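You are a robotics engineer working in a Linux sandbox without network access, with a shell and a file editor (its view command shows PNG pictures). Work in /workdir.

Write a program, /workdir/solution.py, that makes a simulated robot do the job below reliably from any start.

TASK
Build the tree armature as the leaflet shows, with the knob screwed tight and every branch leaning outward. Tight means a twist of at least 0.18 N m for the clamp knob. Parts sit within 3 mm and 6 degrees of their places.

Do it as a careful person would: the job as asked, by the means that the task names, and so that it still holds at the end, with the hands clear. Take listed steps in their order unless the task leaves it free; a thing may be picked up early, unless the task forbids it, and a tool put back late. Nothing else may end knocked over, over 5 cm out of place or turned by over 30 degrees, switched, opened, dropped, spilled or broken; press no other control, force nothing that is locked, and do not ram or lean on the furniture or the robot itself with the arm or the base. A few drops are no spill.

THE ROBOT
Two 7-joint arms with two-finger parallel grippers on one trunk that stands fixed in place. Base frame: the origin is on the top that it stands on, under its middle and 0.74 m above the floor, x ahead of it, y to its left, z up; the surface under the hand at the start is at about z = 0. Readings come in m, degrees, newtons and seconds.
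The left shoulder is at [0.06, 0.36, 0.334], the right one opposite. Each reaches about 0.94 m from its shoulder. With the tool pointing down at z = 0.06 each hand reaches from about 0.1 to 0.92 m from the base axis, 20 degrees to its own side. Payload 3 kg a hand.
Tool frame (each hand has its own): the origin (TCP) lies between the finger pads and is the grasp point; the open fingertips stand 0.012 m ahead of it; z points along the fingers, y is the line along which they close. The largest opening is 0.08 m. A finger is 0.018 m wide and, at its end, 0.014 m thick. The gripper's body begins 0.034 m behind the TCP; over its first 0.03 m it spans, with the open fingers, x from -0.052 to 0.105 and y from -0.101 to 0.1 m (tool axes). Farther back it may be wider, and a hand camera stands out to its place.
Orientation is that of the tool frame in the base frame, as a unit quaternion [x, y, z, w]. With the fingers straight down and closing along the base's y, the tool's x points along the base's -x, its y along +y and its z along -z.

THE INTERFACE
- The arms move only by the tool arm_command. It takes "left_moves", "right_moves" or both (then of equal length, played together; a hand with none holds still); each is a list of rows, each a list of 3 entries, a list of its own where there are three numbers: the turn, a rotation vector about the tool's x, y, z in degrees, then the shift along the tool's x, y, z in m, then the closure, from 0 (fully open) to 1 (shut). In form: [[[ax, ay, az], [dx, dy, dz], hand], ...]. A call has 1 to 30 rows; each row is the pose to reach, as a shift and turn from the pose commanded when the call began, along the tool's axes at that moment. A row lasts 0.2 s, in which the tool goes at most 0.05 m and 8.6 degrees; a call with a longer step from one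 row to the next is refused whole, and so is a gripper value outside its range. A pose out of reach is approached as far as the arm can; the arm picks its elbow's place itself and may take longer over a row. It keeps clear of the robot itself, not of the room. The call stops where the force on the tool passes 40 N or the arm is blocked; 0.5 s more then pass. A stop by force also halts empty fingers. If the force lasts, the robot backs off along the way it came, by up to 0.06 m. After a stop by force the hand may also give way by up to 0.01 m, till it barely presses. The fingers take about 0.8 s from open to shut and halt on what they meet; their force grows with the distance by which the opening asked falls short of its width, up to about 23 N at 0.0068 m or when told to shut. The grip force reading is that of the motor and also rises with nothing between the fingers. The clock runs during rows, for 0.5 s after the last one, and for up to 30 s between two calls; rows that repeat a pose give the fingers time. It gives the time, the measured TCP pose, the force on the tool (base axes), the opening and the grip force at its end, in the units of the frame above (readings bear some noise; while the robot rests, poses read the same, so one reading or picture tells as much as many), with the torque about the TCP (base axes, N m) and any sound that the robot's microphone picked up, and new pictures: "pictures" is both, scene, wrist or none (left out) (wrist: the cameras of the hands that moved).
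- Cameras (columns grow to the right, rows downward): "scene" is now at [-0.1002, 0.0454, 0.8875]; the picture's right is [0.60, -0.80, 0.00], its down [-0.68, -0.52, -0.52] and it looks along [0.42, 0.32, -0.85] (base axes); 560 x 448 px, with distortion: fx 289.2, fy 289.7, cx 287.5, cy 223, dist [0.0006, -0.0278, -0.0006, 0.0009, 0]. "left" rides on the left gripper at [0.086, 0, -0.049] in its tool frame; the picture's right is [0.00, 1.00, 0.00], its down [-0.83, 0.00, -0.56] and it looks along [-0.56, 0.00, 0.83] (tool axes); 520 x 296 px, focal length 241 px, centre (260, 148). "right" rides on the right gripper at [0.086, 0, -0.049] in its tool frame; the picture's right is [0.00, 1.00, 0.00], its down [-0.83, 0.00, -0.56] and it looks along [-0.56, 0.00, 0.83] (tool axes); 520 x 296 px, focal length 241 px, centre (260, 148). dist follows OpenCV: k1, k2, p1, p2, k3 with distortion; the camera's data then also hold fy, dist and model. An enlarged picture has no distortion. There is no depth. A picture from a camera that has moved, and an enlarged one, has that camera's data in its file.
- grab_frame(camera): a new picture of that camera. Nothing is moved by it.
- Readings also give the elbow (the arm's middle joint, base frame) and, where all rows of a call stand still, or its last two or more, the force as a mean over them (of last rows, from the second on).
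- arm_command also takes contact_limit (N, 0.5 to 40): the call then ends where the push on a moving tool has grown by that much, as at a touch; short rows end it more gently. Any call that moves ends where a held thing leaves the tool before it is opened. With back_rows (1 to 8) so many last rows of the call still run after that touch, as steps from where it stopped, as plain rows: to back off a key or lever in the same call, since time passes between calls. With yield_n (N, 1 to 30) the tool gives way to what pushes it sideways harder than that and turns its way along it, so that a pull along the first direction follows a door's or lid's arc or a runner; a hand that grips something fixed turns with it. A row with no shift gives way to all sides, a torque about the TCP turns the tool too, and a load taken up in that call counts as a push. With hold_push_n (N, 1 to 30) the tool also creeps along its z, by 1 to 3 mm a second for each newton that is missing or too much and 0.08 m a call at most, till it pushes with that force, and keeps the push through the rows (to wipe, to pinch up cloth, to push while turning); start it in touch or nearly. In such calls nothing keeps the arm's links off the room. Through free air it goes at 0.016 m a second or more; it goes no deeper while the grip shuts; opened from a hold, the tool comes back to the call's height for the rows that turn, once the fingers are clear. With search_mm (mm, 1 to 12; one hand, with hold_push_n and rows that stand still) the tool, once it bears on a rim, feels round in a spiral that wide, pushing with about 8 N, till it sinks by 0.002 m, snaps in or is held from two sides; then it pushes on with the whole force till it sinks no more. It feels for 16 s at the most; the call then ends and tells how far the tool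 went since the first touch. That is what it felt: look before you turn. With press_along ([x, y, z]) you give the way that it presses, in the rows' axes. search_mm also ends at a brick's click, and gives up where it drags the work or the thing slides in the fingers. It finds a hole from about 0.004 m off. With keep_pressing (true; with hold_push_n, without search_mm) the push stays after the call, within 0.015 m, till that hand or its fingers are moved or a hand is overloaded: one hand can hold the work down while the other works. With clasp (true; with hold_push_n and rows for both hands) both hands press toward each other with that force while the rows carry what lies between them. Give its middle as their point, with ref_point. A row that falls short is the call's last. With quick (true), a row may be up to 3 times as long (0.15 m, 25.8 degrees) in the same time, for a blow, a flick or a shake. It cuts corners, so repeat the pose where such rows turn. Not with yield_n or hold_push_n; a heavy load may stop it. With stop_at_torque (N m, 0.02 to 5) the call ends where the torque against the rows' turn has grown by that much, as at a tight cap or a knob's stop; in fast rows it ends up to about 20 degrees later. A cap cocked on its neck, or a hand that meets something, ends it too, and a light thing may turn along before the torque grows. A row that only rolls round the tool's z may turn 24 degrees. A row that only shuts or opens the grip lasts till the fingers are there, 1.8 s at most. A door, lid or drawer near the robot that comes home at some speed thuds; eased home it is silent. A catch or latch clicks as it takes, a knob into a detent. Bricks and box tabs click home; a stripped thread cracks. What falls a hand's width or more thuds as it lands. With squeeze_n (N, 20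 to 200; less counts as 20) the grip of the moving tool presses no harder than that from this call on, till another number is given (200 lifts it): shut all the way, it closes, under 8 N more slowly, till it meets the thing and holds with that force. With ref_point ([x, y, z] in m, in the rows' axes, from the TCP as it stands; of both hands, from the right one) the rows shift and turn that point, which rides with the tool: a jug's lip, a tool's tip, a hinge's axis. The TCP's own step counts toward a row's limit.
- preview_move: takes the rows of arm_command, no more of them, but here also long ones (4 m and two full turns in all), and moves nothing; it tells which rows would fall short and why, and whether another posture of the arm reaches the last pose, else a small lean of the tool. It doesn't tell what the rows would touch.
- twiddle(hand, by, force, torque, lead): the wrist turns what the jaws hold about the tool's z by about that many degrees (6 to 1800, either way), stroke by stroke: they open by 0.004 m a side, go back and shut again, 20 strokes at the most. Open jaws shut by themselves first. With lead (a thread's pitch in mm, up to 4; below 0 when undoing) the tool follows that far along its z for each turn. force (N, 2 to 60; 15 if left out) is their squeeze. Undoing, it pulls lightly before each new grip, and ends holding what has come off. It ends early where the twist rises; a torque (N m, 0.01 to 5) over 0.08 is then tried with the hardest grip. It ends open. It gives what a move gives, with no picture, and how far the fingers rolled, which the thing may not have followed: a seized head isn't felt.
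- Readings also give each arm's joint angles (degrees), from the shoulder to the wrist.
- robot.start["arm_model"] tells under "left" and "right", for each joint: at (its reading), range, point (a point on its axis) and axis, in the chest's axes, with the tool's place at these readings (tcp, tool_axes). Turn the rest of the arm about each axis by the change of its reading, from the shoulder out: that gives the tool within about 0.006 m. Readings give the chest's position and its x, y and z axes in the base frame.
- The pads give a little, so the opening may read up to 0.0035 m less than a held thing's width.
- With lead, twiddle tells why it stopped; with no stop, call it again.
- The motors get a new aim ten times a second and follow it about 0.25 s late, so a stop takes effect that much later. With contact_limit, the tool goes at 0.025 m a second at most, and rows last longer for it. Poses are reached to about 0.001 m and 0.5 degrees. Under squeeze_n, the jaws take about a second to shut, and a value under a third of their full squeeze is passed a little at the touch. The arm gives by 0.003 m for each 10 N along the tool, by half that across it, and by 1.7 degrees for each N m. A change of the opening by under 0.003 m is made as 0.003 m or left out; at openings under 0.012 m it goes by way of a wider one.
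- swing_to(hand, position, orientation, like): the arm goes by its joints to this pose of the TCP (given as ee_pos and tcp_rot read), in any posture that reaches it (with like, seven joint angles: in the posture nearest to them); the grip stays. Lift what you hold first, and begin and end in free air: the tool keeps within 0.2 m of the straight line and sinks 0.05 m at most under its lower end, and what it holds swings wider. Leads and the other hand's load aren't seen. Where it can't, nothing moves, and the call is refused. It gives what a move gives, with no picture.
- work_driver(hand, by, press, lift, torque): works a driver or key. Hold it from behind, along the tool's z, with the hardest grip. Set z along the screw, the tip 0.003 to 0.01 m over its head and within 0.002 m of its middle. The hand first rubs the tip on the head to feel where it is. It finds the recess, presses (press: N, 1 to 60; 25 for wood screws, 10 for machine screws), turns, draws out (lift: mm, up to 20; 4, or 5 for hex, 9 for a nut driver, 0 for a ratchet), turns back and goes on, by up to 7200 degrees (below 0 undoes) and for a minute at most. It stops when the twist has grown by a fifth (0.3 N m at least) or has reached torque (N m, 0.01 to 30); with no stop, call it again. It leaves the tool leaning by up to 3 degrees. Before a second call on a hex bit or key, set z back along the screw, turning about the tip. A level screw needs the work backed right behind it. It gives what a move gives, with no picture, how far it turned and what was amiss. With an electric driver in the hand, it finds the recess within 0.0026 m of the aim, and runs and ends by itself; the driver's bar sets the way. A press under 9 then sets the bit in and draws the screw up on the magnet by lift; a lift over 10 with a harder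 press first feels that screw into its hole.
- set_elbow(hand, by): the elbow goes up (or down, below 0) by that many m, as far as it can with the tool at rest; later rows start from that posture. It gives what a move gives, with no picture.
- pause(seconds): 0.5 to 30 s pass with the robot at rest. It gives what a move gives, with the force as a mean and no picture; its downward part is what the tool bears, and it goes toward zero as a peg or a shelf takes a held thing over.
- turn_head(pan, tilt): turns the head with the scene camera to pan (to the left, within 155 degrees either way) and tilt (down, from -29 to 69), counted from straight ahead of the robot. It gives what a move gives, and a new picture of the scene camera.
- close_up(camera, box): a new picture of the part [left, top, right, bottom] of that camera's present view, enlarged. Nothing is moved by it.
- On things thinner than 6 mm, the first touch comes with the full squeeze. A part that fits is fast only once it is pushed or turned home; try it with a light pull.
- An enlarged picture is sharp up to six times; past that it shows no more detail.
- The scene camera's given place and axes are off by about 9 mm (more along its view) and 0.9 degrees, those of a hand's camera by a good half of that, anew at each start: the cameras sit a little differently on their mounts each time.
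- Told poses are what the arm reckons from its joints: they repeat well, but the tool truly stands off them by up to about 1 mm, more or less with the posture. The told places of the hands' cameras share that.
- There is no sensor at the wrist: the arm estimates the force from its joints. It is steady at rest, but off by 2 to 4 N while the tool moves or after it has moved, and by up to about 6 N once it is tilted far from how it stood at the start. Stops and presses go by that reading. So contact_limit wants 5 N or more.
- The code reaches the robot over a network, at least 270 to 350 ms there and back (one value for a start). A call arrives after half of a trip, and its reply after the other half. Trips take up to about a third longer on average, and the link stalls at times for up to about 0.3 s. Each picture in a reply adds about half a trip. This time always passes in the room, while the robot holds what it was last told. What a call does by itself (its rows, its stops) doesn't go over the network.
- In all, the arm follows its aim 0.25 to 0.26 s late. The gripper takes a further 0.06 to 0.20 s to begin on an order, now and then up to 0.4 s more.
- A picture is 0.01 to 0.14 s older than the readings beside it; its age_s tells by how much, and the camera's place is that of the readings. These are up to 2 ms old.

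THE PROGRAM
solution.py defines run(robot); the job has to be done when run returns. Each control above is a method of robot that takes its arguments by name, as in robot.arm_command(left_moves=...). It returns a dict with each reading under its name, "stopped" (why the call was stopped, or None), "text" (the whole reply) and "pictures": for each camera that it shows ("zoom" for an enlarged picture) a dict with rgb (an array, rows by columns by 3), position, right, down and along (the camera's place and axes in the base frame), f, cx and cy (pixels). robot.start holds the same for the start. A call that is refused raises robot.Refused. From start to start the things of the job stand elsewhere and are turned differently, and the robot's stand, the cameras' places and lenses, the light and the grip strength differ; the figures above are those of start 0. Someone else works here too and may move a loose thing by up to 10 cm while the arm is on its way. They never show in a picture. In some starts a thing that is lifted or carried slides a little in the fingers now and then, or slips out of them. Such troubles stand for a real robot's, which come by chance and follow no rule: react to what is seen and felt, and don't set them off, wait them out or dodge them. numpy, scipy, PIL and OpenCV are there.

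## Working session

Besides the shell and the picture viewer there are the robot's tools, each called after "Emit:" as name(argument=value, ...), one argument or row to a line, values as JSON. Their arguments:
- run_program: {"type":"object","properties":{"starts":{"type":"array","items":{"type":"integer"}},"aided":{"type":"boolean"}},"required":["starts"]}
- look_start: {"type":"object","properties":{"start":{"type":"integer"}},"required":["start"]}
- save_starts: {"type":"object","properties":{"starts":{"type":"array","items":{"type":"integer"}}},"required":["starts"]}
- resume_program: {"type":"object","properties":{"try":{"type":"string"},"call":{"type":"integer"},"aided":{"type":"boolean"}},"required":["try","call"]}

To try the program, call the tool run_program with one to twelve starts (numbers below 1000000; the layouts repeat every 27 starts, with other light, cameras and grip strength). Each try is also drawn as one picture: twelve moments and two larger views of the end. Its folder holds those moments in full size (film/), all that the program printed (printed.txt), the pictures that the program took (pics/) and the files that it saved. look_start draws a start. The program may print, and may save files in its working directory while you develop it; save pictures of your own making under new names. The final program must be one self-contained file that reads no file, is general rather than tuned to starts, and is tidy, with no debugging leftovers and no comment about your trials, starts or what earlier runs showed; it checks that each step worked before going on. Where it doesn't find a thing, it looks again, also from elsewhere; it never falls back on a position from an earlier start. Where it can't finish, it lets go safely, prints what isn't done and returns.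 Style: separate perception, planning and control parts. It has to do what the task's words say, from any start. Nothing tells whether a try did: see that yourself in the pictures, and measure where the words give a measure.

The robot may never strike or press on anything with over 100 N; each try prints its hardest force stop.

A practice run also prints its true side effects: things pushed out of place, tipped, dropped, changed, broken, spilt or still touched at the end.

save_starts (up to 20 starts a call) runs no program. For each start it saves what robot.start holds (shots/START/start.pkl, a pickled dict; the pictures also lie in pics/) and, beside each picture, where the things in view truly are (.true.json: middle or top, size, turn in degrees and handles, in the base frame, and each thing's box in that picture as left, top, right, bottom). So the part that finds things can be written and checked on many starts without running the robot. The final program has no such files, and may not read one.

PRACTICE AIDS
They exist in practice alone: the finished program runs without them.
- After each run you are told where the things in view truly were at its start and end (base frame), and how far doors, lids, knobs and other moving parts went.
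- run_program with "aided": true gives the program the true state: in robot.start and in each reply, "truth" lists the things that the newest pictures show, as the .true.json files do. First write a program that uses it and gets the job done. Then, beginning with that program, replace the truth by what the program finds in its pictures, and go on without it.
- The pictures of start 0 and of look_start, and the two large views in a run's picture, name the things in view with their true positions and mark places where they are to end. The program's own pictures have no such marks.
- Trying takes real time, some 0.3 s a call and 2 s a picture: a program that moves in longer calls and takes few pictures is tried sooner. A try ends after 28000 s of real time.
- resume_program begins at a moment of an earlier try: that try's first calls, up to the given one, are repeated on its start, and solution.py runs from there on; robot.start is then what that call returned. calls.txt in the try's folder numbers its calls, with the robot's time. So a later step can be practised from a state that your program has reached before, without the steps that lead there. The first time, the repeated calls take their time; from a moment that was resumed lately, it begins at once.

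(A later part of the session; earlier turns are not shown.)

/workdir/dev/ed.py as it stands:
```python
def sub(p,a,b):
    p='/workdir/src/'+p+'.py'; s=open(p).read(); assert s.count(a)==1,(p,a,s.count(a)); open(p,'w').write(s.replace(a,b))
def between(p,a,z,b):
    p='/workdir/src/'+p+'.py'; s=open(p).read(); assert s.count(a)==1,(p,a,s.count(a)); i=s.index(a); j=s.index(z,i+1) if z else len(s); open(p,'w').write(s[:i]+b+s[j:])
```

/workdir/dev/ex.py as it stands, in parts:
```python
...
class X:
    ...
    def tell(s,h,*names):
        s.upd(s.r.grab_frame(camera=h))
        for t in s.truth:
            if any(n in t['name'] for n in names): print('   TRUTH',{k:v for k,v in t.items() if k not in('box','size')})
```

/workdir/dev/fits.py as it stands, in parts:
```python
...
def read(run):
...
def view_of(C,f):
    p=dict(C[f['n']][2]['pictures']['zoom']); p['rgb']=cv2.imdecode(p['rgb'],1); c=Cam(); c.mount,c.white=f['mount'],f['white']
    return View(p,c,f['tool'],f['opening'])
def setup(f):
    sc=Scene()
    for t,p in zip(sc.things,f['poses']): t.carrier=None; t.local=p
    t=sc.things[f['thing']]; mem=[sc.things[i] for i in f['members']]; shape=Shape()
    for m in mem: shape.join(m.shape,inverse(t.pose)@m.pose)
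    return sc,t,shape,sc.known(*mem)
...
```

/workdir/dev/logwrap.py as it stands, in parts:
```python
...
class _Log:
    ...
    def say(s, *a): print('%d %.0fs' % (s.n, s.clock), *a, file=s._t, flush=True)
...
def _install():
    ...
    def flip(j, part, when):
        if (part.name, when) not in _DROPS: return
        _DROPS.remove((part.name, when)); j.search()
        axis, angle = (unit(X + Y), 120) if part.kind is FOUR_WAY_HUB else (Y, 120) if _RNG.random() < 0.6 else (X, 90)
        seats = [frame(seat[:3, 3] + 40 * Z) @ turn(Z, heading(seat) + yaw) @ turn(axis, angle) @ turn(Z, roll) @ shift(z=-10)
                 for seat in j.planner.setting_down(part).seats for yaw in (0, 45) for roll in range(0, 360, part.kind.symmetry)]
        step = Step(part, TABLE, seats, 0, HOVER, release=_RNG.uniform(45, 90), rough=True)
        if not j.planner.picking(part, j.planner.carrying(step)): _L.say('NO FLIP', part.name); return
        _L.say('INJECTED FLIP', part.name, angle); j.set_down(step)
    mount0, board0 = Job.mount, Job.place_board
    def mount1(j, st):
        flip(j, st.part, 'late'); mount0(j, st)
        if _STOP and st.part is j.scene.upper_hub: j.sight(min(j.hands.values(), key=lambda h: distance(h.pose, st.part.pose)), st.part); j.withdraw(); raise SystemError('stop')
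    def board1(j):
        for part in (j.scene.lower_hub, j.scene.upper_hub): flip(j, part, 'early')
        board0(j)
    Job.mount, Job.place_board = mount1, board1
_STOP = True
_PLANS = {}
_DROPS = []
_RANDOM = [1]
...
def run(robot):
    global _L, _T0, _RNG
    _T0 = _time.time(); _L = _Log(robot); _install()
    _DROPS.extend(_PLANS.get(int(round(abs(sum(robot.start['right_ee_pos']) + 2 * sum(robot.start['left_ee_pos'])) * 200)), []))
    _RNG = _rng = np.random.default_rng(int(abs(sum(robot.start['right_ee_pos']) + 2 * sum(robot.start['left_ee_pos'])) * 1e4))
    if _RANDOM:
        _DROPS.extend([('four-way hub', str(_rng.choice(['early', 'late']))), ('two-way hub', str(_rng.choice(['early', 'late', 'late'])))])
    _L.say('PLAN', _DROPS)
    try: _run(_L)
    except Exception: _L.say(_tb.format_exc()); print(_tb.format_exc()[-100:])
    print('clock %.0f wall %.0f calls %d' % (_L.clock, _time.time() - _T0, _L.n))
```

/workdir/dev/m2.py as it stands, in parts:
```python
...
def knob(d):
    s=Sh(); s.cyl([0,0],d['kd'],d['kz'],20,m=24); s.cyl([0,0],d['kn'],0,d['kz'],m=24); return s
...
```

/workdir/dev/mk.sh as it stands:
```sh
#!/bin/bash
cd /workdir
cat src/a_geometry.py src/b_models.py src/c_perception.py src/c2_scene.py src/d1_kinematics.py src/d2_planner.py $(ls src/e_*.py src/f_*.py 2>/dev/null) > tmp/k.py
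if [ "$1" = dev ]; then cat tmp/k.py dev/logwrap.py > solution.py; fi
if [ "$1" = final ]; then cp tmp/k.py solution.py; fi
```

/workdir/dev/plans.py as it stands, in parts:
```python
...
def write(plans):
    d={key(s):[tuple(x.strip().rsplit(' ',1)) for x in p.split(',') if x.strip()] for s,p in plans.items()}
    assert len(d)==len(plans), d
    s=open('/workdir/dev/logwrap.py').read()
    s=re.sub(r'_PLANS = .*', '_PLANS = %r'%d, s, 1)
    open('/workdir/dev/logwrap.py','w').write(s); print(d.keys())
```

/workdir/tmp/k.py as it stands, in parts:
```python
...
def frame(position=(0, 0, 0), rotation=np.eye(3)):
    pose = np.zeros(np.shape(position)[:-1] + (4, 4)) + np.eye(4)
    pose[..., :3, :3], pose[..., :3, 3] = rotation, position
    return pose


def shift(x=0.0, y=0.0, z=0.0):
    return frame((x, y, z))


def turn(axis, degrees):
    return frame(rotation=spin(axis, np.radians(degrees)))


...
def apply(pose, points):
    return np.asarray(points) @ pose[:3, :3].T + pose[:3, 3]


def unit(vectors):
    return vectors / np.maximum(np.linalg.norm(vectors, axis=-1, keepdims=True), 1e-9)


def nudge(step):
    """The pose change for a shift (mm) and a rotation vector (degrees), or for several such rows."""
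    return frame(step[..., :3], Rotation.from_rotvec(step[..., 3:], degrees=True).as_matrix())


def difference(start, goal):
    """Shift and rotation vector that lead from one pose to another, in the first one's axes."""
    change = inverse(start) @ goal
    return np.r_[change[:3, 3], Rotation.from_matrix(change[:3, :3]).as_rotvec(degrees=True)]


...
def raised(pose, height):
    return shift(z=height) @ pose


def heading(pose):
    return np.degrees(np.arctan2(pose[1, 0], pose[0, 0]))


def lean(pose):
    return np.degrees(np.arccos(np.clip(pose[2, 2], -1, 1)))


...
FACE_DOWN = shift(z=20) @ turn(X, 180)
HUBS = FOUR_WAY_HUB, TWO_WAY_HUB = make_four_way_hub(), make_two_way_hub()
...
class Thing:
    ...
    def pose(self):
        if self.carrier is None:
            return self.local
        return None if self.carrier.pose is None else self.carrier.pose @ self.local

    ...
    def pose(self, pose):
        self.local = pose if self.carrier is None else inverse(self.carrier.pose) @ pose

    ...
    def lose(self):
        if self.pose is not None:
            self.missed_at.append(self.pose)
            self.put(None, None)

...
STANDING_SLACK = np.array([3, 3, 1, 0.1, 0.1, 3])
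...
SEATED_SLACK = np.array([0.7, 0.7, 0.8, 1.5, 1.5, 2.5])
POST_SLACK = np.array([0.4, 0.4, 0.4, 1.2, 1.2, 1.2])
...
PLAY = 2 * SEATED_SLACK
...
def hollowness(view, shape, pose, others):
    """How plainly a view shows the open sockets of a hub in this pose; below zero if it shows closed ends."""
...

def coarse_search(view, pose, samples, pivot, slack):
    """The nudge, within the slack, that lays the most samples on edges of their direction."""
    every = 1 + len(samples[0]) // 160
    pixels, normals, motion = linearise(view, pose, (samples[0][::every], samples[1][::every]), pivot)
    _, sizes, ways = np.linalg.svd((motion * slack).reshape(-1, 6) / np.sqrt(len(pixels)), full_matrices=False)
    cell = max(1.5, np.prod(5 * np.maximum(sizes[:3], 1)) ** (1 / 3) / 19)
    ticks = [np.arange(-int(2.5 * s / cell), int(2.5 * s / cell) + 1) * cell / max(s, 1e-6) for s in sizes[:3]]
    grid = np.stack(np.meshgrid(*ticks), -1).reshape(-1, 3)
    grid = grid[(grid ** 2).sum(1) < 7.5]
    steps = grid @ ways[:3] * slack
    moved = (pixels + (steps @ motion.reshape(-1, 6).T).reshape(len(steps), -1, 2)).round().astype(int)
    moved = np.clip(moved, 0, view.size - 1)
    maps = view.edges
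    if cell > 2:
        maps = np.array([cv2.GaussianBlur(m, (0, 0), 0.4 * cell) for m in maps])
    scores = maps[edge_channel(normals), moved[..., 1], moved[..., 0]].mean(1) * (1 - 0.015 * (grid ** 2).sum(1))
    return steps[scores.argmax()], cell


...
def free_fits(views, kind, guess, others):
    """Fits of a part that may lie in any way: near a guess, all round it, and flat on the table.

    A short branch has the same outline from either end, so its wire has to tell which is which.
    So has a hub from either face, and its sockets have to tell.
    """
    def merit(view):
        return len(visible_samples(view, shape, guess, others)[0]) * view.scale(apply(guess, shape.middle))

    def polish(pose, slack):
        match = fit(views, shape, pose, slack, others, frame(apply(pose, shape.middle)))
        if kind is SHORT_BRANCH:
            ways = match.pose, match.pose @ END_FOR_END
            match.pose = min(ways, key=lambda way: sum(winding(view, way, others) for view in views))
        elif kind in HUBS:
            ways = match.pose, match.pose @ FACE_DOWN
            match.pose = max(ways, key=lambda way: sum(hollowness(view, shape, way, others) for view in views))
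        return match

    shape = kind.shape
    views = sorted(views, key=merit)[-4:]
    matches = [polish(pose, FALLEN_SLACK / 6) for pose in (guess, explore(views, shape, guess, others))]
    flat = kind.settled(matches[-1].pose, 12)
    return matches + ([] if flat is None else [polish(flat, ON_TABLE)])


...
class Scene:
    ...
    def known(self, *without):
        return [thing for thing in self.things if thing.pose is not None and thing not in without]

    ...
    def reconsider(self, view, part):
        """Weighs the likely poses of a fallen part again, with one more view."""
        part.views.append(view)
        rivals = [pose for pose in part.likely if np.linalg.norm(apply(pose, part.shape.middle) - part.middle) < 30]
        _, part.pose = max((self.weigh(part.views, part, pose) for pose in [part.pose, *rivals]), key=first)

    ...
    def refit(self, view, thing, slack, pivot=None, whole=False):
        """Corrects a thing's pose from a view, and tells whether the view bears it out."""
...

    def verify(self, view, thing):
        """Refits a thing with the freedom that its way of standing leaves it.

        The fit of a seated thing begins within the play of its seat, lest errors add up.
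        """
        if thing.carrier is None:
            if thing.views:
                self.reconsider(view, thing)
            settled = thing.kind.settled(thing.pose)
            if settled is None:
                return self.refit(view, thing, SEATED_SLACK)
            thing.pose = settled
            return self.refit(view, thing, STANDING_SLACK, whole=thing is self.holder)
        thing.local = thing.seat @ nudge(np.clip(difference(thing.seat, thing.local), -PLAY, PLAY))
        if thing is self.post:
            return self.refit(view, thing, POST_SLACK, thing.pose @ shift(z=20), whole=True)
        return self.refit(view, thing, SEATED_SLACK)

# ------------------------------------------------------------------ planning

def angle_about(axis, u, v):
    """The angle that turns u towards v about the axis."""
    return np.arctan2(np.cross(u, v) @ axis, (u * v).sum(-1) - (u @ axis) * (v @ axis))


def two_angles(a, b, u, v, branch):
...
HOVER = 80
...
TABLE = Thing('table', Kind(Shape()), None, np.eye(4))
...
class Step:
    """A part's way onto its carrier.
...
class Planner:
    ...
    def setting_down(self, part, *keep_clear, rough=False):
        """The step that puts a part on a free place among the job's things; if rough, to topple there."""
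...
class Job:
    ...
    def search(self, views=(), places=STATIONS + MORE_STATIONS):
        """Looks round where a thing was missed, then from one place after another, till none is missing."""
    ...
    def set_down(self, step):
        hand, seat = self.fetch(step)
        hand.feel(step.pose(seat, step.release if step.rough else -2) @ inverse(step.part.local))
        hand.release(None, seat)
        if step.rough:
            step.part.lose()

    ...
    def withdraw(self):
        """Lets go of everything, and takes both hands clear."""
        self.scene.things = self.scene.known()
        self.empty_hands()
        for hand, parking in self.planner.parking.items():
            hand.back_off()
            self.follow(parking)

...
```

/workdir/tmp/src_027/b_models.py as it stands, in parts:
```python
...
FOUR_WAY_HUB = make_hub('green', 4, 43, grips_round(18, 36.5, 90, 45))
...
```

View /workdir/tmp/m.png

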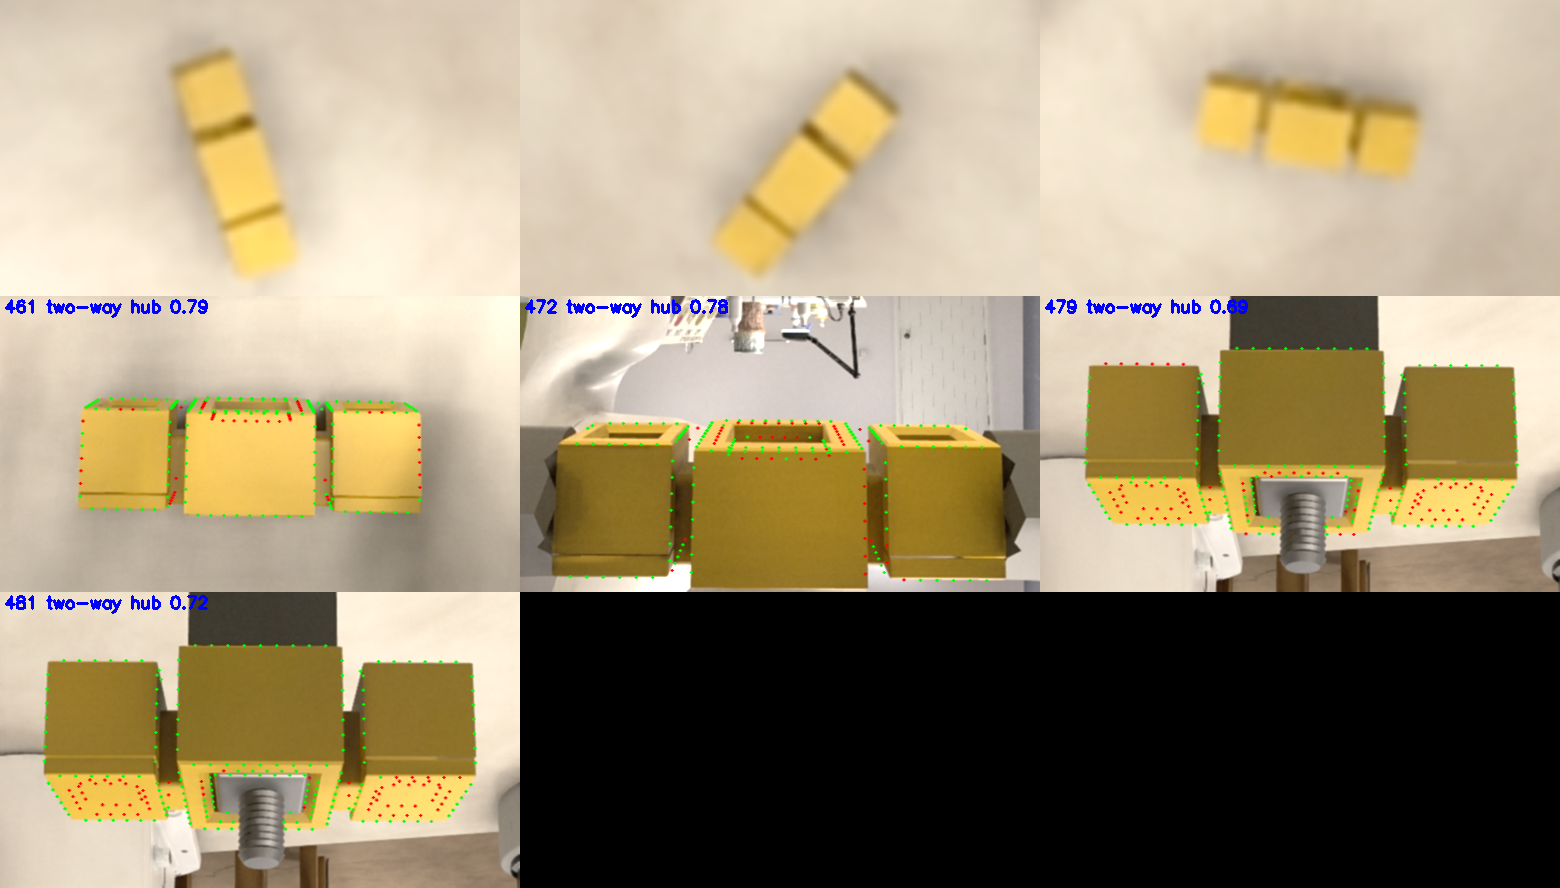

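```bash
cd /workdir/dev; cat > e29.py <<'E'
from ed import *
sub('c_perception','''def coarse_search(''','''def true_face(views, shape, pose, others):
    """A hub's pose, or the upturned one with the same outline, whichever its sockets bear out."""
    return max(pose, pose @ FACE_DOWN, key=lambda way: sum(hollowness(view, shape, way, others) for view in views))


def coarse_search(''')
sub('c_perception','''    So has a hub from either face, and its sockets have to tell.
''','')
sub('c_perception','''            ways = match.pose, match.pose @ FACE_DOWN
            match.pose = max(ways, key=lambda way: sum(hollowness(view, shape, way, others) for view in views))
''','''            match.pose = true_face(views, shape, match.pose, others)
''')
between('c2_scene','    def verify(',None,'''    def verify(self, view, thing):
        """Refits a thing with the freedom that its way of standing leaves it.

        The fit of a seated thing begins within the play of its seat, lest errors add up.
        """
        if thing.carrier is None:
            return self.verify_loose(view, thing)
        thing.local = thing.seat @ nudge(np.clip(difference(thing.seat, thing.local), -PLAY, PLAY))
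        if thing is self.post:
            return self.refit(view, thing, POST_SLACK, thing.pose @ shift(z=20), whole=True)
        seen = self.refit(view, thing, SEATED_SLACK)
        return seen and (thing.kind not in HUBS or hollowness(view, thing.shape, thing.pose, self.known(thing)) >= 0)

    def verify_loose(self, view, thing):
        if thing.views:
            self.reconsider(view, thing)
        settled = thing.kind.settled(thing.pose)
        if settled is not None:
            thing.pose = settled
        slack = SEATED_SLACK if settled is None else STANDING_SLACK
        seen = self.refit(view, thing, slack, whole=thing is self.holder)
        if seen and thing.views and thing.kind in HUBS:
            thing.pose = true_face(thing.views, thing.shape, thing.pose, self.known(thing))
        return seen
''')
E
grep -n "def verify(" ../src/*.py; python3 e29.py; ./mk.sh; cat > t_hollow2.py <<'E'
from t_hollow import *
res={}
for run in sorted(glob.glob('/workdir/runs/02[0-8]_*/log.pkl'))[int(sys.argv[1])::2]:
    name=run.split('/')[-2]; C,F=read(name)
    for f in F:
        if f['n']>0 and 'hub' in NAMES[f['thing']] and not f['held'] and f['support']>0.55:
            sc,t,shape,others=setup(f); p=f['result']; V=view_of(C,f)
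            h=hollowness(V,t.shape,p,others); withb=any(b.pose is not None and b.pose[2,3]>80 for b in sc.branches) or sc.knob.pose is not None and sc.knob.pose[2,3]>100
            key=(t.name,'late' if withb else 'seated' if p[2,3]>60 else 'loose')
            if lean(p)<30: res.setdefault(key,[]).append((round(float(h)),name[:3]+name[9:],f['n']))
for key,v in sorted(res.items()): v.sort(); print(key,len(v),v[:4],'median',v[len(v)//2][0])
E
(timeout 570 python3 t_hollow2.py 0 > ../tmp/ta.txt 2>&1 &  timeout 570 python3 t_hollow2.py 1 > ../tmp/tb.txt 2>&1; wait); cat ../tmp/ta.txt ../tmp/tb.txt
```

```text
../src/c2_scene.py:171:    def verify(self, view, thing):
('four-way hub', 'late') 109 [(-38, '024148', 396), (23, '02060', 416), (56, '02063', 306), (72, '02060', 456)] median 221
('four-way hub', 'loose') 69 [(221, '028221', 250), (226, '026194', 248), (229, '02054', 49), (235, '024138', 49)] median 292
('four-way hub', 'seated') 34 [(196, '024148', 192), (202, '024138', 235), (216, '02060', 209), (222, '024144', 210)] median 277
('two-way hub', 'late') 55 [(81, '024138', 559), (81, '024144', 515), (102, '026192', 699), (112, '025175', 565)] median 161
('two-way hub', 'loose') 87 [(149, '028221', 296), (153, '026194', 904), (160, '02065', 239), (163, '026194', 408)] median 202
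('two-way hub', 'seated') 34 [(153, '02185', 301), (155, '024140', 332), (161, '024144', 296), (163, '02065', 256)] median 222
('four-way hub', 'late') 96 [(20, '02064', 355), (61, '02062', 298), (69, '02066', 387), (74, '02059', 342)] median 227
('four-way hub', 'loose') 88 [(213, '025162', 212), (219, '028216', 270), (221, '02188', 211), (222, '023116', 200)] median 300
('four-way hub', 'seated') 36 [(214, '023116', 217), (232, '025162', 229), (235, '02188', 228), (247, '023114', 251)] median 284
('two-way hub', 'late') 48 [(31, '02286', 660), (93, '02062', 448), (114, '024143', 519), (119, '023116', 455)] median 151
('two-way hub', 'loose') 47 [(136, '028216', 354), (153, '02188', 257), (172, '02062', 216), (184, '024143', 283)] median 226
('two-way hub', 'seated') 38 [(-191, '028222', 481), (-180, '028222', 479), (162, '028216', 371), (167, '028216', 373)] median 235
```

```bash
cd /workdir/dev; python3 - <<'E'
p='logwrap.py'; s=open(p).read()
a=s.index("        axis, angle = (unit(X + Y), 120)"); b=s.index("    mount0, board0")
s=s[:a]+'''        def lay(axis, angle, release, rough):
            rest = turn(axis, angle) @ shift(z=-10); rest = raised(rest, -apply(rest, part.shape.corners)[:, 2].min())
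            seats = [frame(apply(seat, part.shape.middle) * (1, 1, 0)) @ turn(Z, heading(seat) + yaw) @ rest @ turn(Z, roll)
                     for seat in j.planner.setting_down(part).seats for yaw in (0, 45) for roll in range(0, 360, part.kind.symmetry)]
            j.set_down(Step(part, TABLE, [q for q in seats if q[0, 3] > 210] or seats, 0, HOVER, release=release, rough=rough))
        _L.say('INJECTED FLIP', part.name)
        if part.kind is FOUR_WAY_HUB: lay(unit(X + Y), 90, 0, False); lay(X, 180, 8, False)
        elif _RNG.random() < 0.6: lay(Y, 120, 25, True); j.search()
        else: lay(X, 80, 5, True); j.search()
        if lean(part.pose) > 135 and _RNG.random() < 0.35: part.pose = part.pose @ FACE_DOWN; part.views, part.missed_at = [], []; _L.say('FLIP HIDDEN')
        elif part.kind is FOUR_WAY_HUB: part.lose()
        _L.say('FLIP DONE')
'''+s[b:]
s=s.replace("str(_rng.choice(['early', 'late'])))","str(_rng.choice(['early', 'late', 'late'])))")
s=s.replace("j.withdraw(); raise SystemError('stop')","j.withdraw(); raise StopIteration")
s=s.replace("    except Exception: _L.say(","    except StopIteration: pass\n    except Exception: _L.say(")
s=s.replace("_STOP = True\n","_STOP = True\nTIME_LIMIT = 1700\n")
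open(p,'w').write(s)
E
./mk.sh dev; cd ..; python3 -c "import solution"; cp -r src tmp/src_029
```

```text
(no output)
```

Emit:
run_program(
  starts=[224,225,226,227,228,229,230,231],
  aided=true,
)

```text
start 224: the program ran to its end; ended at 744 s after 355 calls; force stops 0; side effects: none; picture: runs/029_start224/film.png
truly, at the start (base frame, m): armature board middle [0.335, 0.255, 0.023], turned -83.0 degrees; square post middle [0.358, 0.407, 0.082], turned -102.0 degrees; large cork ring middle [0.278, 0.043, 0.008], turned -88.0 degrees; medium cork ring middle [0.188, -0.022, 0.008], turned -63.0 degrees; small cork ring middle [0.147, 0.188, 0.008], turned -88.0 degrees; four-way hub middle [0.404, 0.083, 0.01], turned -81.0 degrees; spacer middle [0.294, 0.41, 0.015], turned -76.0 degrees; two-way hub middle [0.371, -0.08, 0.01], turned -90.0 degrees; long branch middle [0.439, 0.631, 0.055], turned -12.0 degrees; long branch middle [0.431, 0.594, 0.055], turned -12.0 degrees; long branch middle [0.423, 0.557, 0.055], turned -12.0 degrees; long branch middle [0.414, 0.52, 0.055], turned -12.0 degrees; short branch middle [0.39, 0.486, 0.043], turned -12.0 degrees; short branch middle [0.382, 0.449, 0.043], turned -12.0 degrees; armature leaflet middle [0.613, 0.196, 0.133], turned -91.0 degrees; branch holder middle [0.391, 0.519, 0.011], turned -102.0 degrees
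truly, at the end (base frame, m): armature board middle [0.394, 0.154, 0.023], turned -83.0 degrees; square post middle [0.393, 0.154, 0.102], turned -83.0 degrees; large cork ring middle [0.393, 0.154, 0.057], turned -173.0 degrees; medium cork ring middle [0.393, 0.154, 0.073], turned -83.0 degrees; small cork ring middle [0.393, 0.154, 0.089], turned 9.0 degrees; four-way hub middle [0.393, 0.154, 0.107], turned 7.0 degrees; spacer middle [0.393, 0.154, 0.132], turned -173.0 degrees; two-way hub middle [0.393, 0.155, 0.157], turned -82.0 degrees; long branch middle [0.439, 0.631, 0.055], turned -12.0 degrees; long branch middle [0.431, 0.594, 0.055], turned -12.0 degrees; long branch middle [0.423, 0.557, 0.055], turned -12.0 degrees; long branch middle [0.414, 0.52, 0.055], turned -12.0 degrees; short branch middle [0.39, 0.486, 0.043], turned -12.0 degrees; short branch middle [0.381, 0.449, 0.043], turned -12.0 degrees; tall log middle [0.41, -0.405, 0.06], turned 180.0 degrees; medium log middle [0.395, -0.325, 0.042], turned -140.0 degrees
Trying again: the grip missed the large ring
Trying again: the large ring has slipped out of the left hand
Trying again: there is no way for the four-way hub to its place
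clock 744 wall 1128 calls 355

start 225: the program ran to its end; ended at 703 s after 347 calls; force stops 0; side effects: none; picture: runs/029_start225/film.png
truly, at the start (base frame, m): armature board middle [0.353, 0.274, 0.023], turned -92.0 degrees; square post middle [0.408, 0.43, 0.082], turned -89.0 degrees; large cork ring middle [0.181, 0.117, 0.008], turned -118.0 degrees; medium cork ring middle [0.177, -0.069, 0.008], turned -98.0 degrees; small cork ring middle [0.276, 0.123, 0.008], turned -103.0 degrees; four-way hub middle [0.387, 0.09, 0.01], turned -109.0 degrees; spacer middle [0.337, 0.396, 0.015], turned -116.0 degrees; two-way hub middle [0.481, -0.052, 0.01], turned -116.0 degrees; long branch middle [0.436, 0.666, 0.055], turned 1.0 degrees; long branch middle [0.437, 0.628, 0.055], turned 1.0 degrees; long branch middle [0.437, 0.59, 0.055], turned 1.0 degrees; long branch middle [0.437, 0.552, 0.055], turned 1.0 degrees; short branch middle [0.421, 0.514, 0.043], turned 1.0 degrees; short branch middle [0.421, 0.476, 0.043], turned 1.0 degrees; armature leaflet middle [0.617, 0.248, 0.133], turned -90.0 degrees; branch holder middle [0.415, 0.546, 0.011], turned -89.0 degrees
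truly, at the end (base frame, m): armature board middle [0.412, 0.255, 0.023], turned -92.0 degrees; square post middle [0.412, 0.255, 0.102], turned -91.0 degrees; medium cork ring middle [0.412, 0.256, 0.073], turned 178.0 degrees; small cork ring middle [0.412, 0.256, 0.089], turned -3.0 degrees; four-way hub middle [0.26, 0.059, 0.043], turned -154.0 degrees; spacer middle [0.337, 0.396, 0.015], turned -116.0 degrees; two-way hub middle [0.481, -0.052, 0.01], turned -116.0 degrees; long branch middle [0.436, 0.666, 0.055], turned 1.0 degrees; long branch middle [0.436, 0.628, 0.055], turned 1.0 degrees; long branch middle [0.437, 0.59, 0.055], turned 1.0 degrees; long branch middle [0.437, 0.552, 0.055], turned 1.0 degrees; short branch middle [0.421, 0.514, 0.043], turned 1.0 degrees; short branch middle [0.421, 0.476, 0.043], turned 1.0 degrees; branch holder middle [0.415, 0.546, 0.011], turned -89.0 degrees; short log middle [0.38, -0.245, 0.025], turned -100.0 degrees; armature leaflet middle [0.617, 0.248, 0.133], turned -90.0 degrees
Trying again: the right hand did not get through: out of reach
Trying again: the right hand did not get through: out of reach
Trying again: the right hand did not get through: out of reach
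Trying again: the right hand did not get through: out of reach
Trying again: the right hand did not get through: out of reach
Trying again: the right hand did not get through: out of reach
Giving up: the right hand did not get through: out of reach
Trying again: the right hand did not get through: out of reach
Trying again: the right hand did not get through: out of reach
Trying again: the right hand did not get through: out of reach
Trying again: the right hand did not get through: out of reach
Trying again: the right hand did not get through: out of reach
Trying again: the right hand did not get through: out of reach
Giving up: the right hand did not get through: out of reach
Not done: fit the four-way hub, fit the two-way hub, fit the spacer, fit the knob, fit the long branch, fit the long branch, fit the long branch, fit the long branch, fit the short branch, fit the short branch, tighten the knob
clock 702 wall 1020 calls 347

start 226: the program ran to its end; ended at 1175 s after 491 calls; force stops 0; side effects: none; picture: runs/029_start226/film.png
truly, at the start (base frame, m): armature board middle [0.369, 0.259, 0.023], turned -93.0 degrees; square post middle [0.359, 0.42, 0.082], turned -98.0 degrees; large cork ring middle [0.185, 0.06, 0.008], turned -71.0 degrees; medium cork ring middle [0.246, -0.022, 0.008], turned -91.0 degrees; small cork ring middle [0.188, 0.141, 0.008], turned -100.0 degrees; four-way hub middle [0.396, 0.095, 0.01], turned -97.0 degrees; spacer middle [0.282, 0.448, 0.015], turned -60.0 degrees; two-way hub middle [0.4, -0.03, 0.01], turned -70.0 degrees; long branch middle [0.422, 0.649, 0.055], turned -8.0 degrees; long branch middle [0.417, 0.612, 0.055], turned -8.0 degrees; long branch middle [0.412, 0.574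, 0.055], turned -8.0 degrees; long branch middle [0.406, 0.536, 0.055], turned -8.0 degrees; short branch middle [0.384, 0.501, 0.043], turned -8.0 degrees; short branch middle [0.379, 0.463, 0.043], turned -8.0 degrees; clamp knob middle [0.272, 0.5, 0.01], turned 174.0 degrees; armature leaflet middle [0.602, 0.243, 0.133], turned -85.0 degrees
truly, at the end (base frame, m): armature board middle [0.387, 0.139, 0.023], turned -93.0 degrees; square post middle [0.387, 0.139, 0.102], turned -94.0 degrees; large cork ring middle [0.387, 0.139, 0.057], turned -3.0 degrees; medium cork ring middle [0.387, 0.139, 0.073], turned -93.0 degrees; small cork ring middle [0.387, 0.138, 0.089], turned -94.0 degrees; four-way hub middle [0.387, 0.138, 0.107], turned 177.0 degrees; spacer middle [0.387, 0.139, 0.132], turned 176.0 degrees; two-way hub middle [0.387, 0.139, 0.157], turned -93.0 degrees; long branch middle [0.422, 0.649, 0.055], turned -8.0 degrees; long branch middle [0.417, 0.612, 0.055], turned -8.0 degrees; long branch middle [0.411, 0.574, 0.055], turned -8.0 degrees; long branch middle [0.406, 0.536, 0.055], turned -8.0 degrees; short branch middle [0.384, 0.501, 0.043], turned -8.0 degrees; short branch middle [0.379, 0.463, 0.043], turned -8.0 degrees; clamp knob middle [0.401, 0.3, 0.01], turned 174.0 degrees; tall log middle [0.41, -0.405, 0.06], turned 180.0 degrees
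Trying again: there is no way for the four-way hub to its place
Trying again: the two-way hub is out of reach
Trying again: the two-way hub is out of reach
clock 1175 wall 1835 calls 491

start 227: the program ran to its end; ended at 1186 s after 544 calls; force stops 0; side effects: none; picture: runs/029_start227/film.png
truly, at the start (base frame, m): armature board middle [0.344, 0.264, 0.023], turned -83.0 degrees; square post middle [0.376, 0.457, 0.082], turned -107.0 degrees; large cork ring middle [0.176, 0.025, 0.008], turned -87.0 degrees; medium cork ring middle [0.266, 0.005, 0.008], turned -111.0 degrees; small cork ring middle [0.205, 0.208, 0.008], turned -60.0 degrees; four-way hub middle [0.386, 0.076, 0.01], turned -79.0 degrees; spacer middle [0.269, 0.42, 0.015], turned -123.0 degrees; two-way hub middle [0.379, -0.078, 0.01], turned -87.0 degrees; long branch middle [0.476, 0.673, 0.055], turned -17.0 degrees; long branch middle [0.464, 0.637, 0.055], turned -17.0 degrees; long branch middle [0.453, 0.601, 0.055], turned -17.0 degrees; long branch middle [0.442, 0.564, 0.055], turned -17.0 degrees; short branch middle [0.414, 0.533, 0.043], turned -17.0 degrees; short branch middle [0.403, 0.497, 0.043], turned -17.0 degrees; clamp knob middle [0.271, 0.48, 0.01], turned 166.0 degrees; armature leaflet middle [0.594, 0.151, 0.133], turned -98.0 degrees
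truly, at the end (base frame, m): armature board middle [0.372, 0.145, 0.023], turned -83.0 degrees; square post middle [0.372, 0.145, 0.102], turned -174.0 degrees; large cork ring middle [0.371, 0.145, 0.057], turned -83.0 degrees; medium cork ring middle [0.371, 0.145, 0.073], turned -82.0 degrees; small cork ring middle [0.372, 0.145, 0.089], turned 8.0 degrees; four-way hub middle [0.371, 0.144, 0.107], turned -174.0 degrees; spacer middle [0.371, 0.144, 0.132], turned -83.0 degrees; two-way hub middle [0.372, 0.144, 0.157], turned -83.0 degrees; long branch middle [0.476, 0.673, 0.055], turned -17.0 degrees; long branch middle [0.464, 0.637, 0.055], turned -17.0 degrees; long branch middle [0.453, 0.601, 0.055], turned -17.0 degrees; long branch middle [0.442, 0.564, 0.055], turned -17.0 degrees; short branch middle [0.414, 0.533, 0.043], turned -17.0 degrees; short branch middle [0.403, 0.497, 0.043], turned -17.0 degrees; clamp knob middle [0.4, 0.34, 0.01], turned 166.0 degrees; tall log middle [0.41, -0.405, 0.06], turned 180.0 degrees
Trying again: the left hand did not get through: stopped in row 10 (left hand): the arm was blocked; the commanded pose is now the measured one
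Trying again: the two-way hub is out of reach
clock 1186 wall 1835 calls 544

start 228: the program ran to its end; ended at 857 s after 381 calls; force stops 0; side effects: none; picture: runs/029_start228/film.png
truly, at the start (base frame, m): armature board middle [0.331, 0.371, 0.023], turned -101.0 degrees; square post middle [0.436, 0.522, 0.082], turned -76.0 degrees; large cork ring middle [0.178, 0.185, 0.008], turned -92.0 degrees; medium cork ring middle [0.168, 0.06, 0.008], turned -115.0 degrees; small cork ring middle [0.272, 0.204, 0.008], turned -77.0 degrees; four-way hub middle [0.386, 0.17, 0.01], turned -94.0 degrees; spacer middle [0.227, 0.529, 0.015], turned -102.0 degrees; two-way hub middle [0.47, 0.077, 0.01], turned -91.0 degrees; long branch middle [0.409, 0.759, 0.055], turned 14.0 degrees; long branch middle [0.418, 0.722, 0.055], turned 14.0 degrees; long branch middle [0.427, 0.685, 0.055], turned 14.0 degrees; long branch middle [0.436, 0.648, 0.055], turned 14.0 degrees; short branch middle [0.429, 0.607, 0.043], turned 14.0 degrees; short branch middle [0.438, 0.57, 0.043], turned 14.0 degrees; clamp knob middle [0.224, 0.624, 0.01], turned 158.0 degrees; branch holder middle [0.416, 0.637, 0.011], turned -76.0 degrees
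truly, at the end (base frame, m): armature board middle [0.399, 0.191, 0.023], turned -102.0 degrees; square post middle [0.399, 0.191, 0.102], turned 168.0 degrees; large cork ring middle [0.399, 0.191, 0.057], turned -11.0 degrees; medium cork ring middle [0.399, 0.191, 0.073], turned 168.0 degrees; small cork ring middle [0.399, 0.191, 0.089], turned -102.0 degrees; four-way hub middle [0.399, 0.191, 0.107], turned -102.0 degrees; spacer middle [0.399, 0.192, 0.132], turned 78.0 degrees; two-way hub middle [0.399, 0.191, 0.157], turned -102.0 degrees; long branch middle [0.409, 0.759, 0.055], turned 14.0 degrees; long branch middle [0.418, 0.722, 0.055], turned 14.0 degrees; long branch middle [0.427, 0.685, 0.055], turned 14.0 degrees; long branch middle [0.436, 0.648, 0.055], turned 14.0 degrees; short branch middle [0.429, 0.607, 0.043], turned 14.0 degrees; short branch middle [0.438, 0.57, 0.043], turned 14.0 degrees; clamp knob middle [0.224, 0.624, 0.01], turned 158.0 degrees; tall log middle [0.41, -0.305, 0.06], turned 180.0 degrees
Trying again: the right hand did not get through: out of reach
clock 857 wall 1283 calls 381

start 229: the program ran to its end; ended at 679 s after 316 calls; force stops 0; side effects: none; picture: runs/029_start229/film.png
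truly, at the start (base frame, m): armature board middle [0.352, 0.28, 0.023], turned -88.0 degrees; square post middle [0.396, 0.413, 0.082], turned -92.0 degrees; large cork ring middle [0.288, 0.044, 0.008], turned -85.0 degrees; medium cork ring middle [0.309, -0.051, 0.008], turned -102.0 degrees; small cork ring middle [0.281, 0.143, 0.008], turned -121.0 degrees; four-way hub middle [0.404, 0.079, 0.01], turned -79.0 degrees; two-way hub middle [0.374, -0.047, 0.01], turned -102.0 degrees; long branch middle [0.433, 0.648, 0.055], turned -2.0 degrees; long branch middle [0.432, 0.61, 0.055], turned -2.0 degrees; long branch middle [0.431, 0.572, 0.055], turned -2.0 degrees; long branch middle [0.43, 0.534, 0.055], turned -2.0 degrees; short branch middle [0.412, 0.497, 0.043], turned -2.0 degrees; short branch middle [0.411, 0.459, 0.043], turned -2.0 degrees; armature leaflet middle [0.622, 0.2, 0.133], turned -91.0 degrees; branch holder middle [0.407, 0.529, 0.011], turned -92.0 degrees
truly, at the end (base frame, m): armature board middle [0.422, 0.232, 0.023], turned -88.0 degrees; square post middle [0.421, 0.232, 0.102], turned -88.0 degrees; large cork ring middle [0.421, 0.232, 0.057], turned 92.0 degrees; medium cork ring middle [0.421, 0.232, 0.073], turned -87.0 degrees; small cork ring middle [0.421, 0.232, 0.089], turned 92.0 degrees; four-way hub middle [0.421, 0.232, 0.107], turned 2.0 degrees; spacer middle [0.422, 0.232, 0.132], turned -88.0 degrees; two-way hub middle [0.422, 0.232, 0.157], turned -88.0 degrees; long branch middle [0.433, 0.648, 0.055], turned -2.0 degrees; long branch middle [0.432, 0.61, 0.055], turned -2.0 degrees; long branch middle [0.431, 0.572, 0.055], turned -2.0 degrees; long branch middle [0.43, 0.534, 0.055], turned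 -2.0 degrees; short branch middle [0.412, 0.497, 0.043], turned -2.0 degrees; short branch middle [0.41, 0.459, 0.043], turned -2.0 degrees; tall log middle [0.41, -0.405, 0.06], turned 180.0 degrees; medium log middle [0.395, -0.325, 0.042], turned -140.0 degrees
Trying again: the grip missed the four-way hub
clock 678 wall 993 calls 316

start 230: the program ran to its end; ended at 1332 s after 540 calls; force stops 0; side effects: none; picture: runs/029_start230/film.png
truly, at the start (base frame, m): armature board middle [0.306, 0.249, 0.023], turned -86.0 degrees; square post middle [0.399, 0.458, 0.082], turned -84.0 degrees; large cork ring middle [0.185, 0.08, 0.008], turned -88.0 degrees; medium cork ring middle [0.214, -0.031, 0.008], turned -72.0 degrees; small cork ring middle [0.257, 0.068, 0.008], turned -99.0 degrees; four-way hub middle [0.382, 0.076, 0.01], turned -81.0 degrees; spacer middle [0.344, 0.397, 0.015], turned -112.0 degrees; two-way hub middle [0.429, -0.039, 0.01], turned -82.0 degrees; long branch middle [0.403, 0.696, 0.055], turned 6.0 degrees; long branch middle [0.407, 0.658, 0.055], turned 6.0 degrees; long branch middle [0.412, 0.621, 0.055], turned 6.0 degrees; long branch middle [0.416, 0.583, 0.055], turned 6.0 degrees; short branch middle [0.404, 0.543, 0.043], turned 6.0 degrees; short branch middle [0.408, 0.506, 0.043], turned 6.0 degrees; clamp knob middle [0.296, 0.535, 0.01], turned 154.0 degrees; armature leaflet middle [0.589, 0.198, 0.133], turned -85.0 degrees
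truly, at the end (base frame, m): armature board middle [0.383, 0.149, 0.023], turned -86.0 degrees; square post middle [0.383, 0.149, 0.102], turned 94.0 degrees; large cork ring middle [0.383, 0.149, 0.057], turned -86.0 degrees; medium cork ring middle [0.383, 0.149, 0.073], turned 4.0 degrees; small cork ring middle [0.382, 0.15, 0.089], turned -87.0 degrees; four-way hub middle [0.383, 0.15, 0.107], turned 2.0 degrees; spacer middle [0.383, 0.149, 0.132], turned -87.0 degrees; two-way hub middle [0.383, 0.149, 0.157], turned -88.0 degrees; long branch middle [0.403, 0.696, 0.055], turned 6.0 degrees; long branch middle [0.407, 0.658, 0.055], turned 6.0 degrees; long branch middle [0.412, 0.621, 0.055], turned 6.0 degrees; long branch middle [0.416, 0.583, 0.055], turned 6.0 degrees; short branch middle [0.403, 0.543, 0.043], turned 6.0 degrees; short branch middle [0.408, 0.506, 0.043], turned 6.0 degrees; clamp knob middle [0.296, 0.535, 0.01], turned 154.0 degrees; tall log middle [0.41, -0.405, 0.06], turned 180.0 degrees
Trying again: the two-way hub is not seen clearly
Trying again: the grip missed the large ring
clock 1332 wall 2436 calls 540

start 231: the program ran to its end; ended at 900 s after 435 calls; force stops 0; side effects: none; picture: runs/029_start231/film.png
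truly, at the start (base frame, m): armature board middle [0.292, 0.273, 0.023], turned -85.0 degrees; square post middle [0.431, 0.356, 0.082], turned -91.0 degrees; large cork ring middle [0.237, 0.046, 0.008], turned -82.0 degrees; medium cork ring middle [0.27, -0.056, 0.008], turned -83.0 degrees; small cork ring middle [0.168, 0.128, 0.008], turned -123.0 degrees; four-way hub middle [0.384, 0.093, 0.01], turned -99.0 degrees; two-way hub middle [0.352, -0.072, 0.01], turned -115.0 degrees; long branch middle [0.466, 0.592, 0.055], turned -1.0 degrees; long branch middle [0.465, 0.554, 0.055], turned -1.0 degrees; long branch middle [0.465, 0.516, 0.055], turned -1.0 degrees; long branch middle [0.464, 0.478, 0.055], turned -1.0 degrees; short branch middle [0.446, 0.44, 0.043], turned -1.0 degrees; short branch middle [0.446, 0.402, 0.043], turned -1.0 degrees; armature leaflet middle [0.614, 0.243, 0.133], turned -87.0 degrees; branch holder middle [0.442, 0.472, 0.011], turned -91.0 degrees; short log middle [0.38, -0.245, 0.025], turned -100.0 degrees
truly, at the end (base frame, m): armature board middle [0.379, 0.122, 0.023], turned -85.0 degrees; square post middle [0.379, 0.122, 0.102], turned -85.0 degrees; large cork ring middle [0.379, 0.122, 0.057], turned -85.0 degrees; medium cork ring middle [0.379, 0.122, 0.073], turned -85.0 degrees; small cork ring middle [0.379, 0.122, 0.089], turned -85.0 degrees; four-way hub middle [0.379, 0.122, 0.107], turned -84.0 degrees; spacer middle [0.379, 0.122, 0.132], turned -84.0 degrees; two-way hub middle [0.379, 0.122, 0.157], turned -84.0 degrees; long branch middle [0.466, 0.592, 0.055], turned -1.0 degrees; long branch middle [0.465, 0.554, 0.055], turned -1.0 degrees; long branch middle [0.465, 0.516, 0.055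], turned -1.0 degrees; long branch middle [0.464, 0.478, 0.055], turned -1.0 degrees; short branch middle [0.446, 0.44, 0.043], turned -1.0 degrees; short branch middle [0.446, 0.402, 0.043], turned -1.0 degrees; tall log middle [0.41, -0.405, 0.06], turned 180.0 degrees; medium log middle [0.395, -0.325, 0.042], turned -140.0 degrees
Trying again: the two-way hub is out of reach
clock 900 wall 1408 calls 435
```

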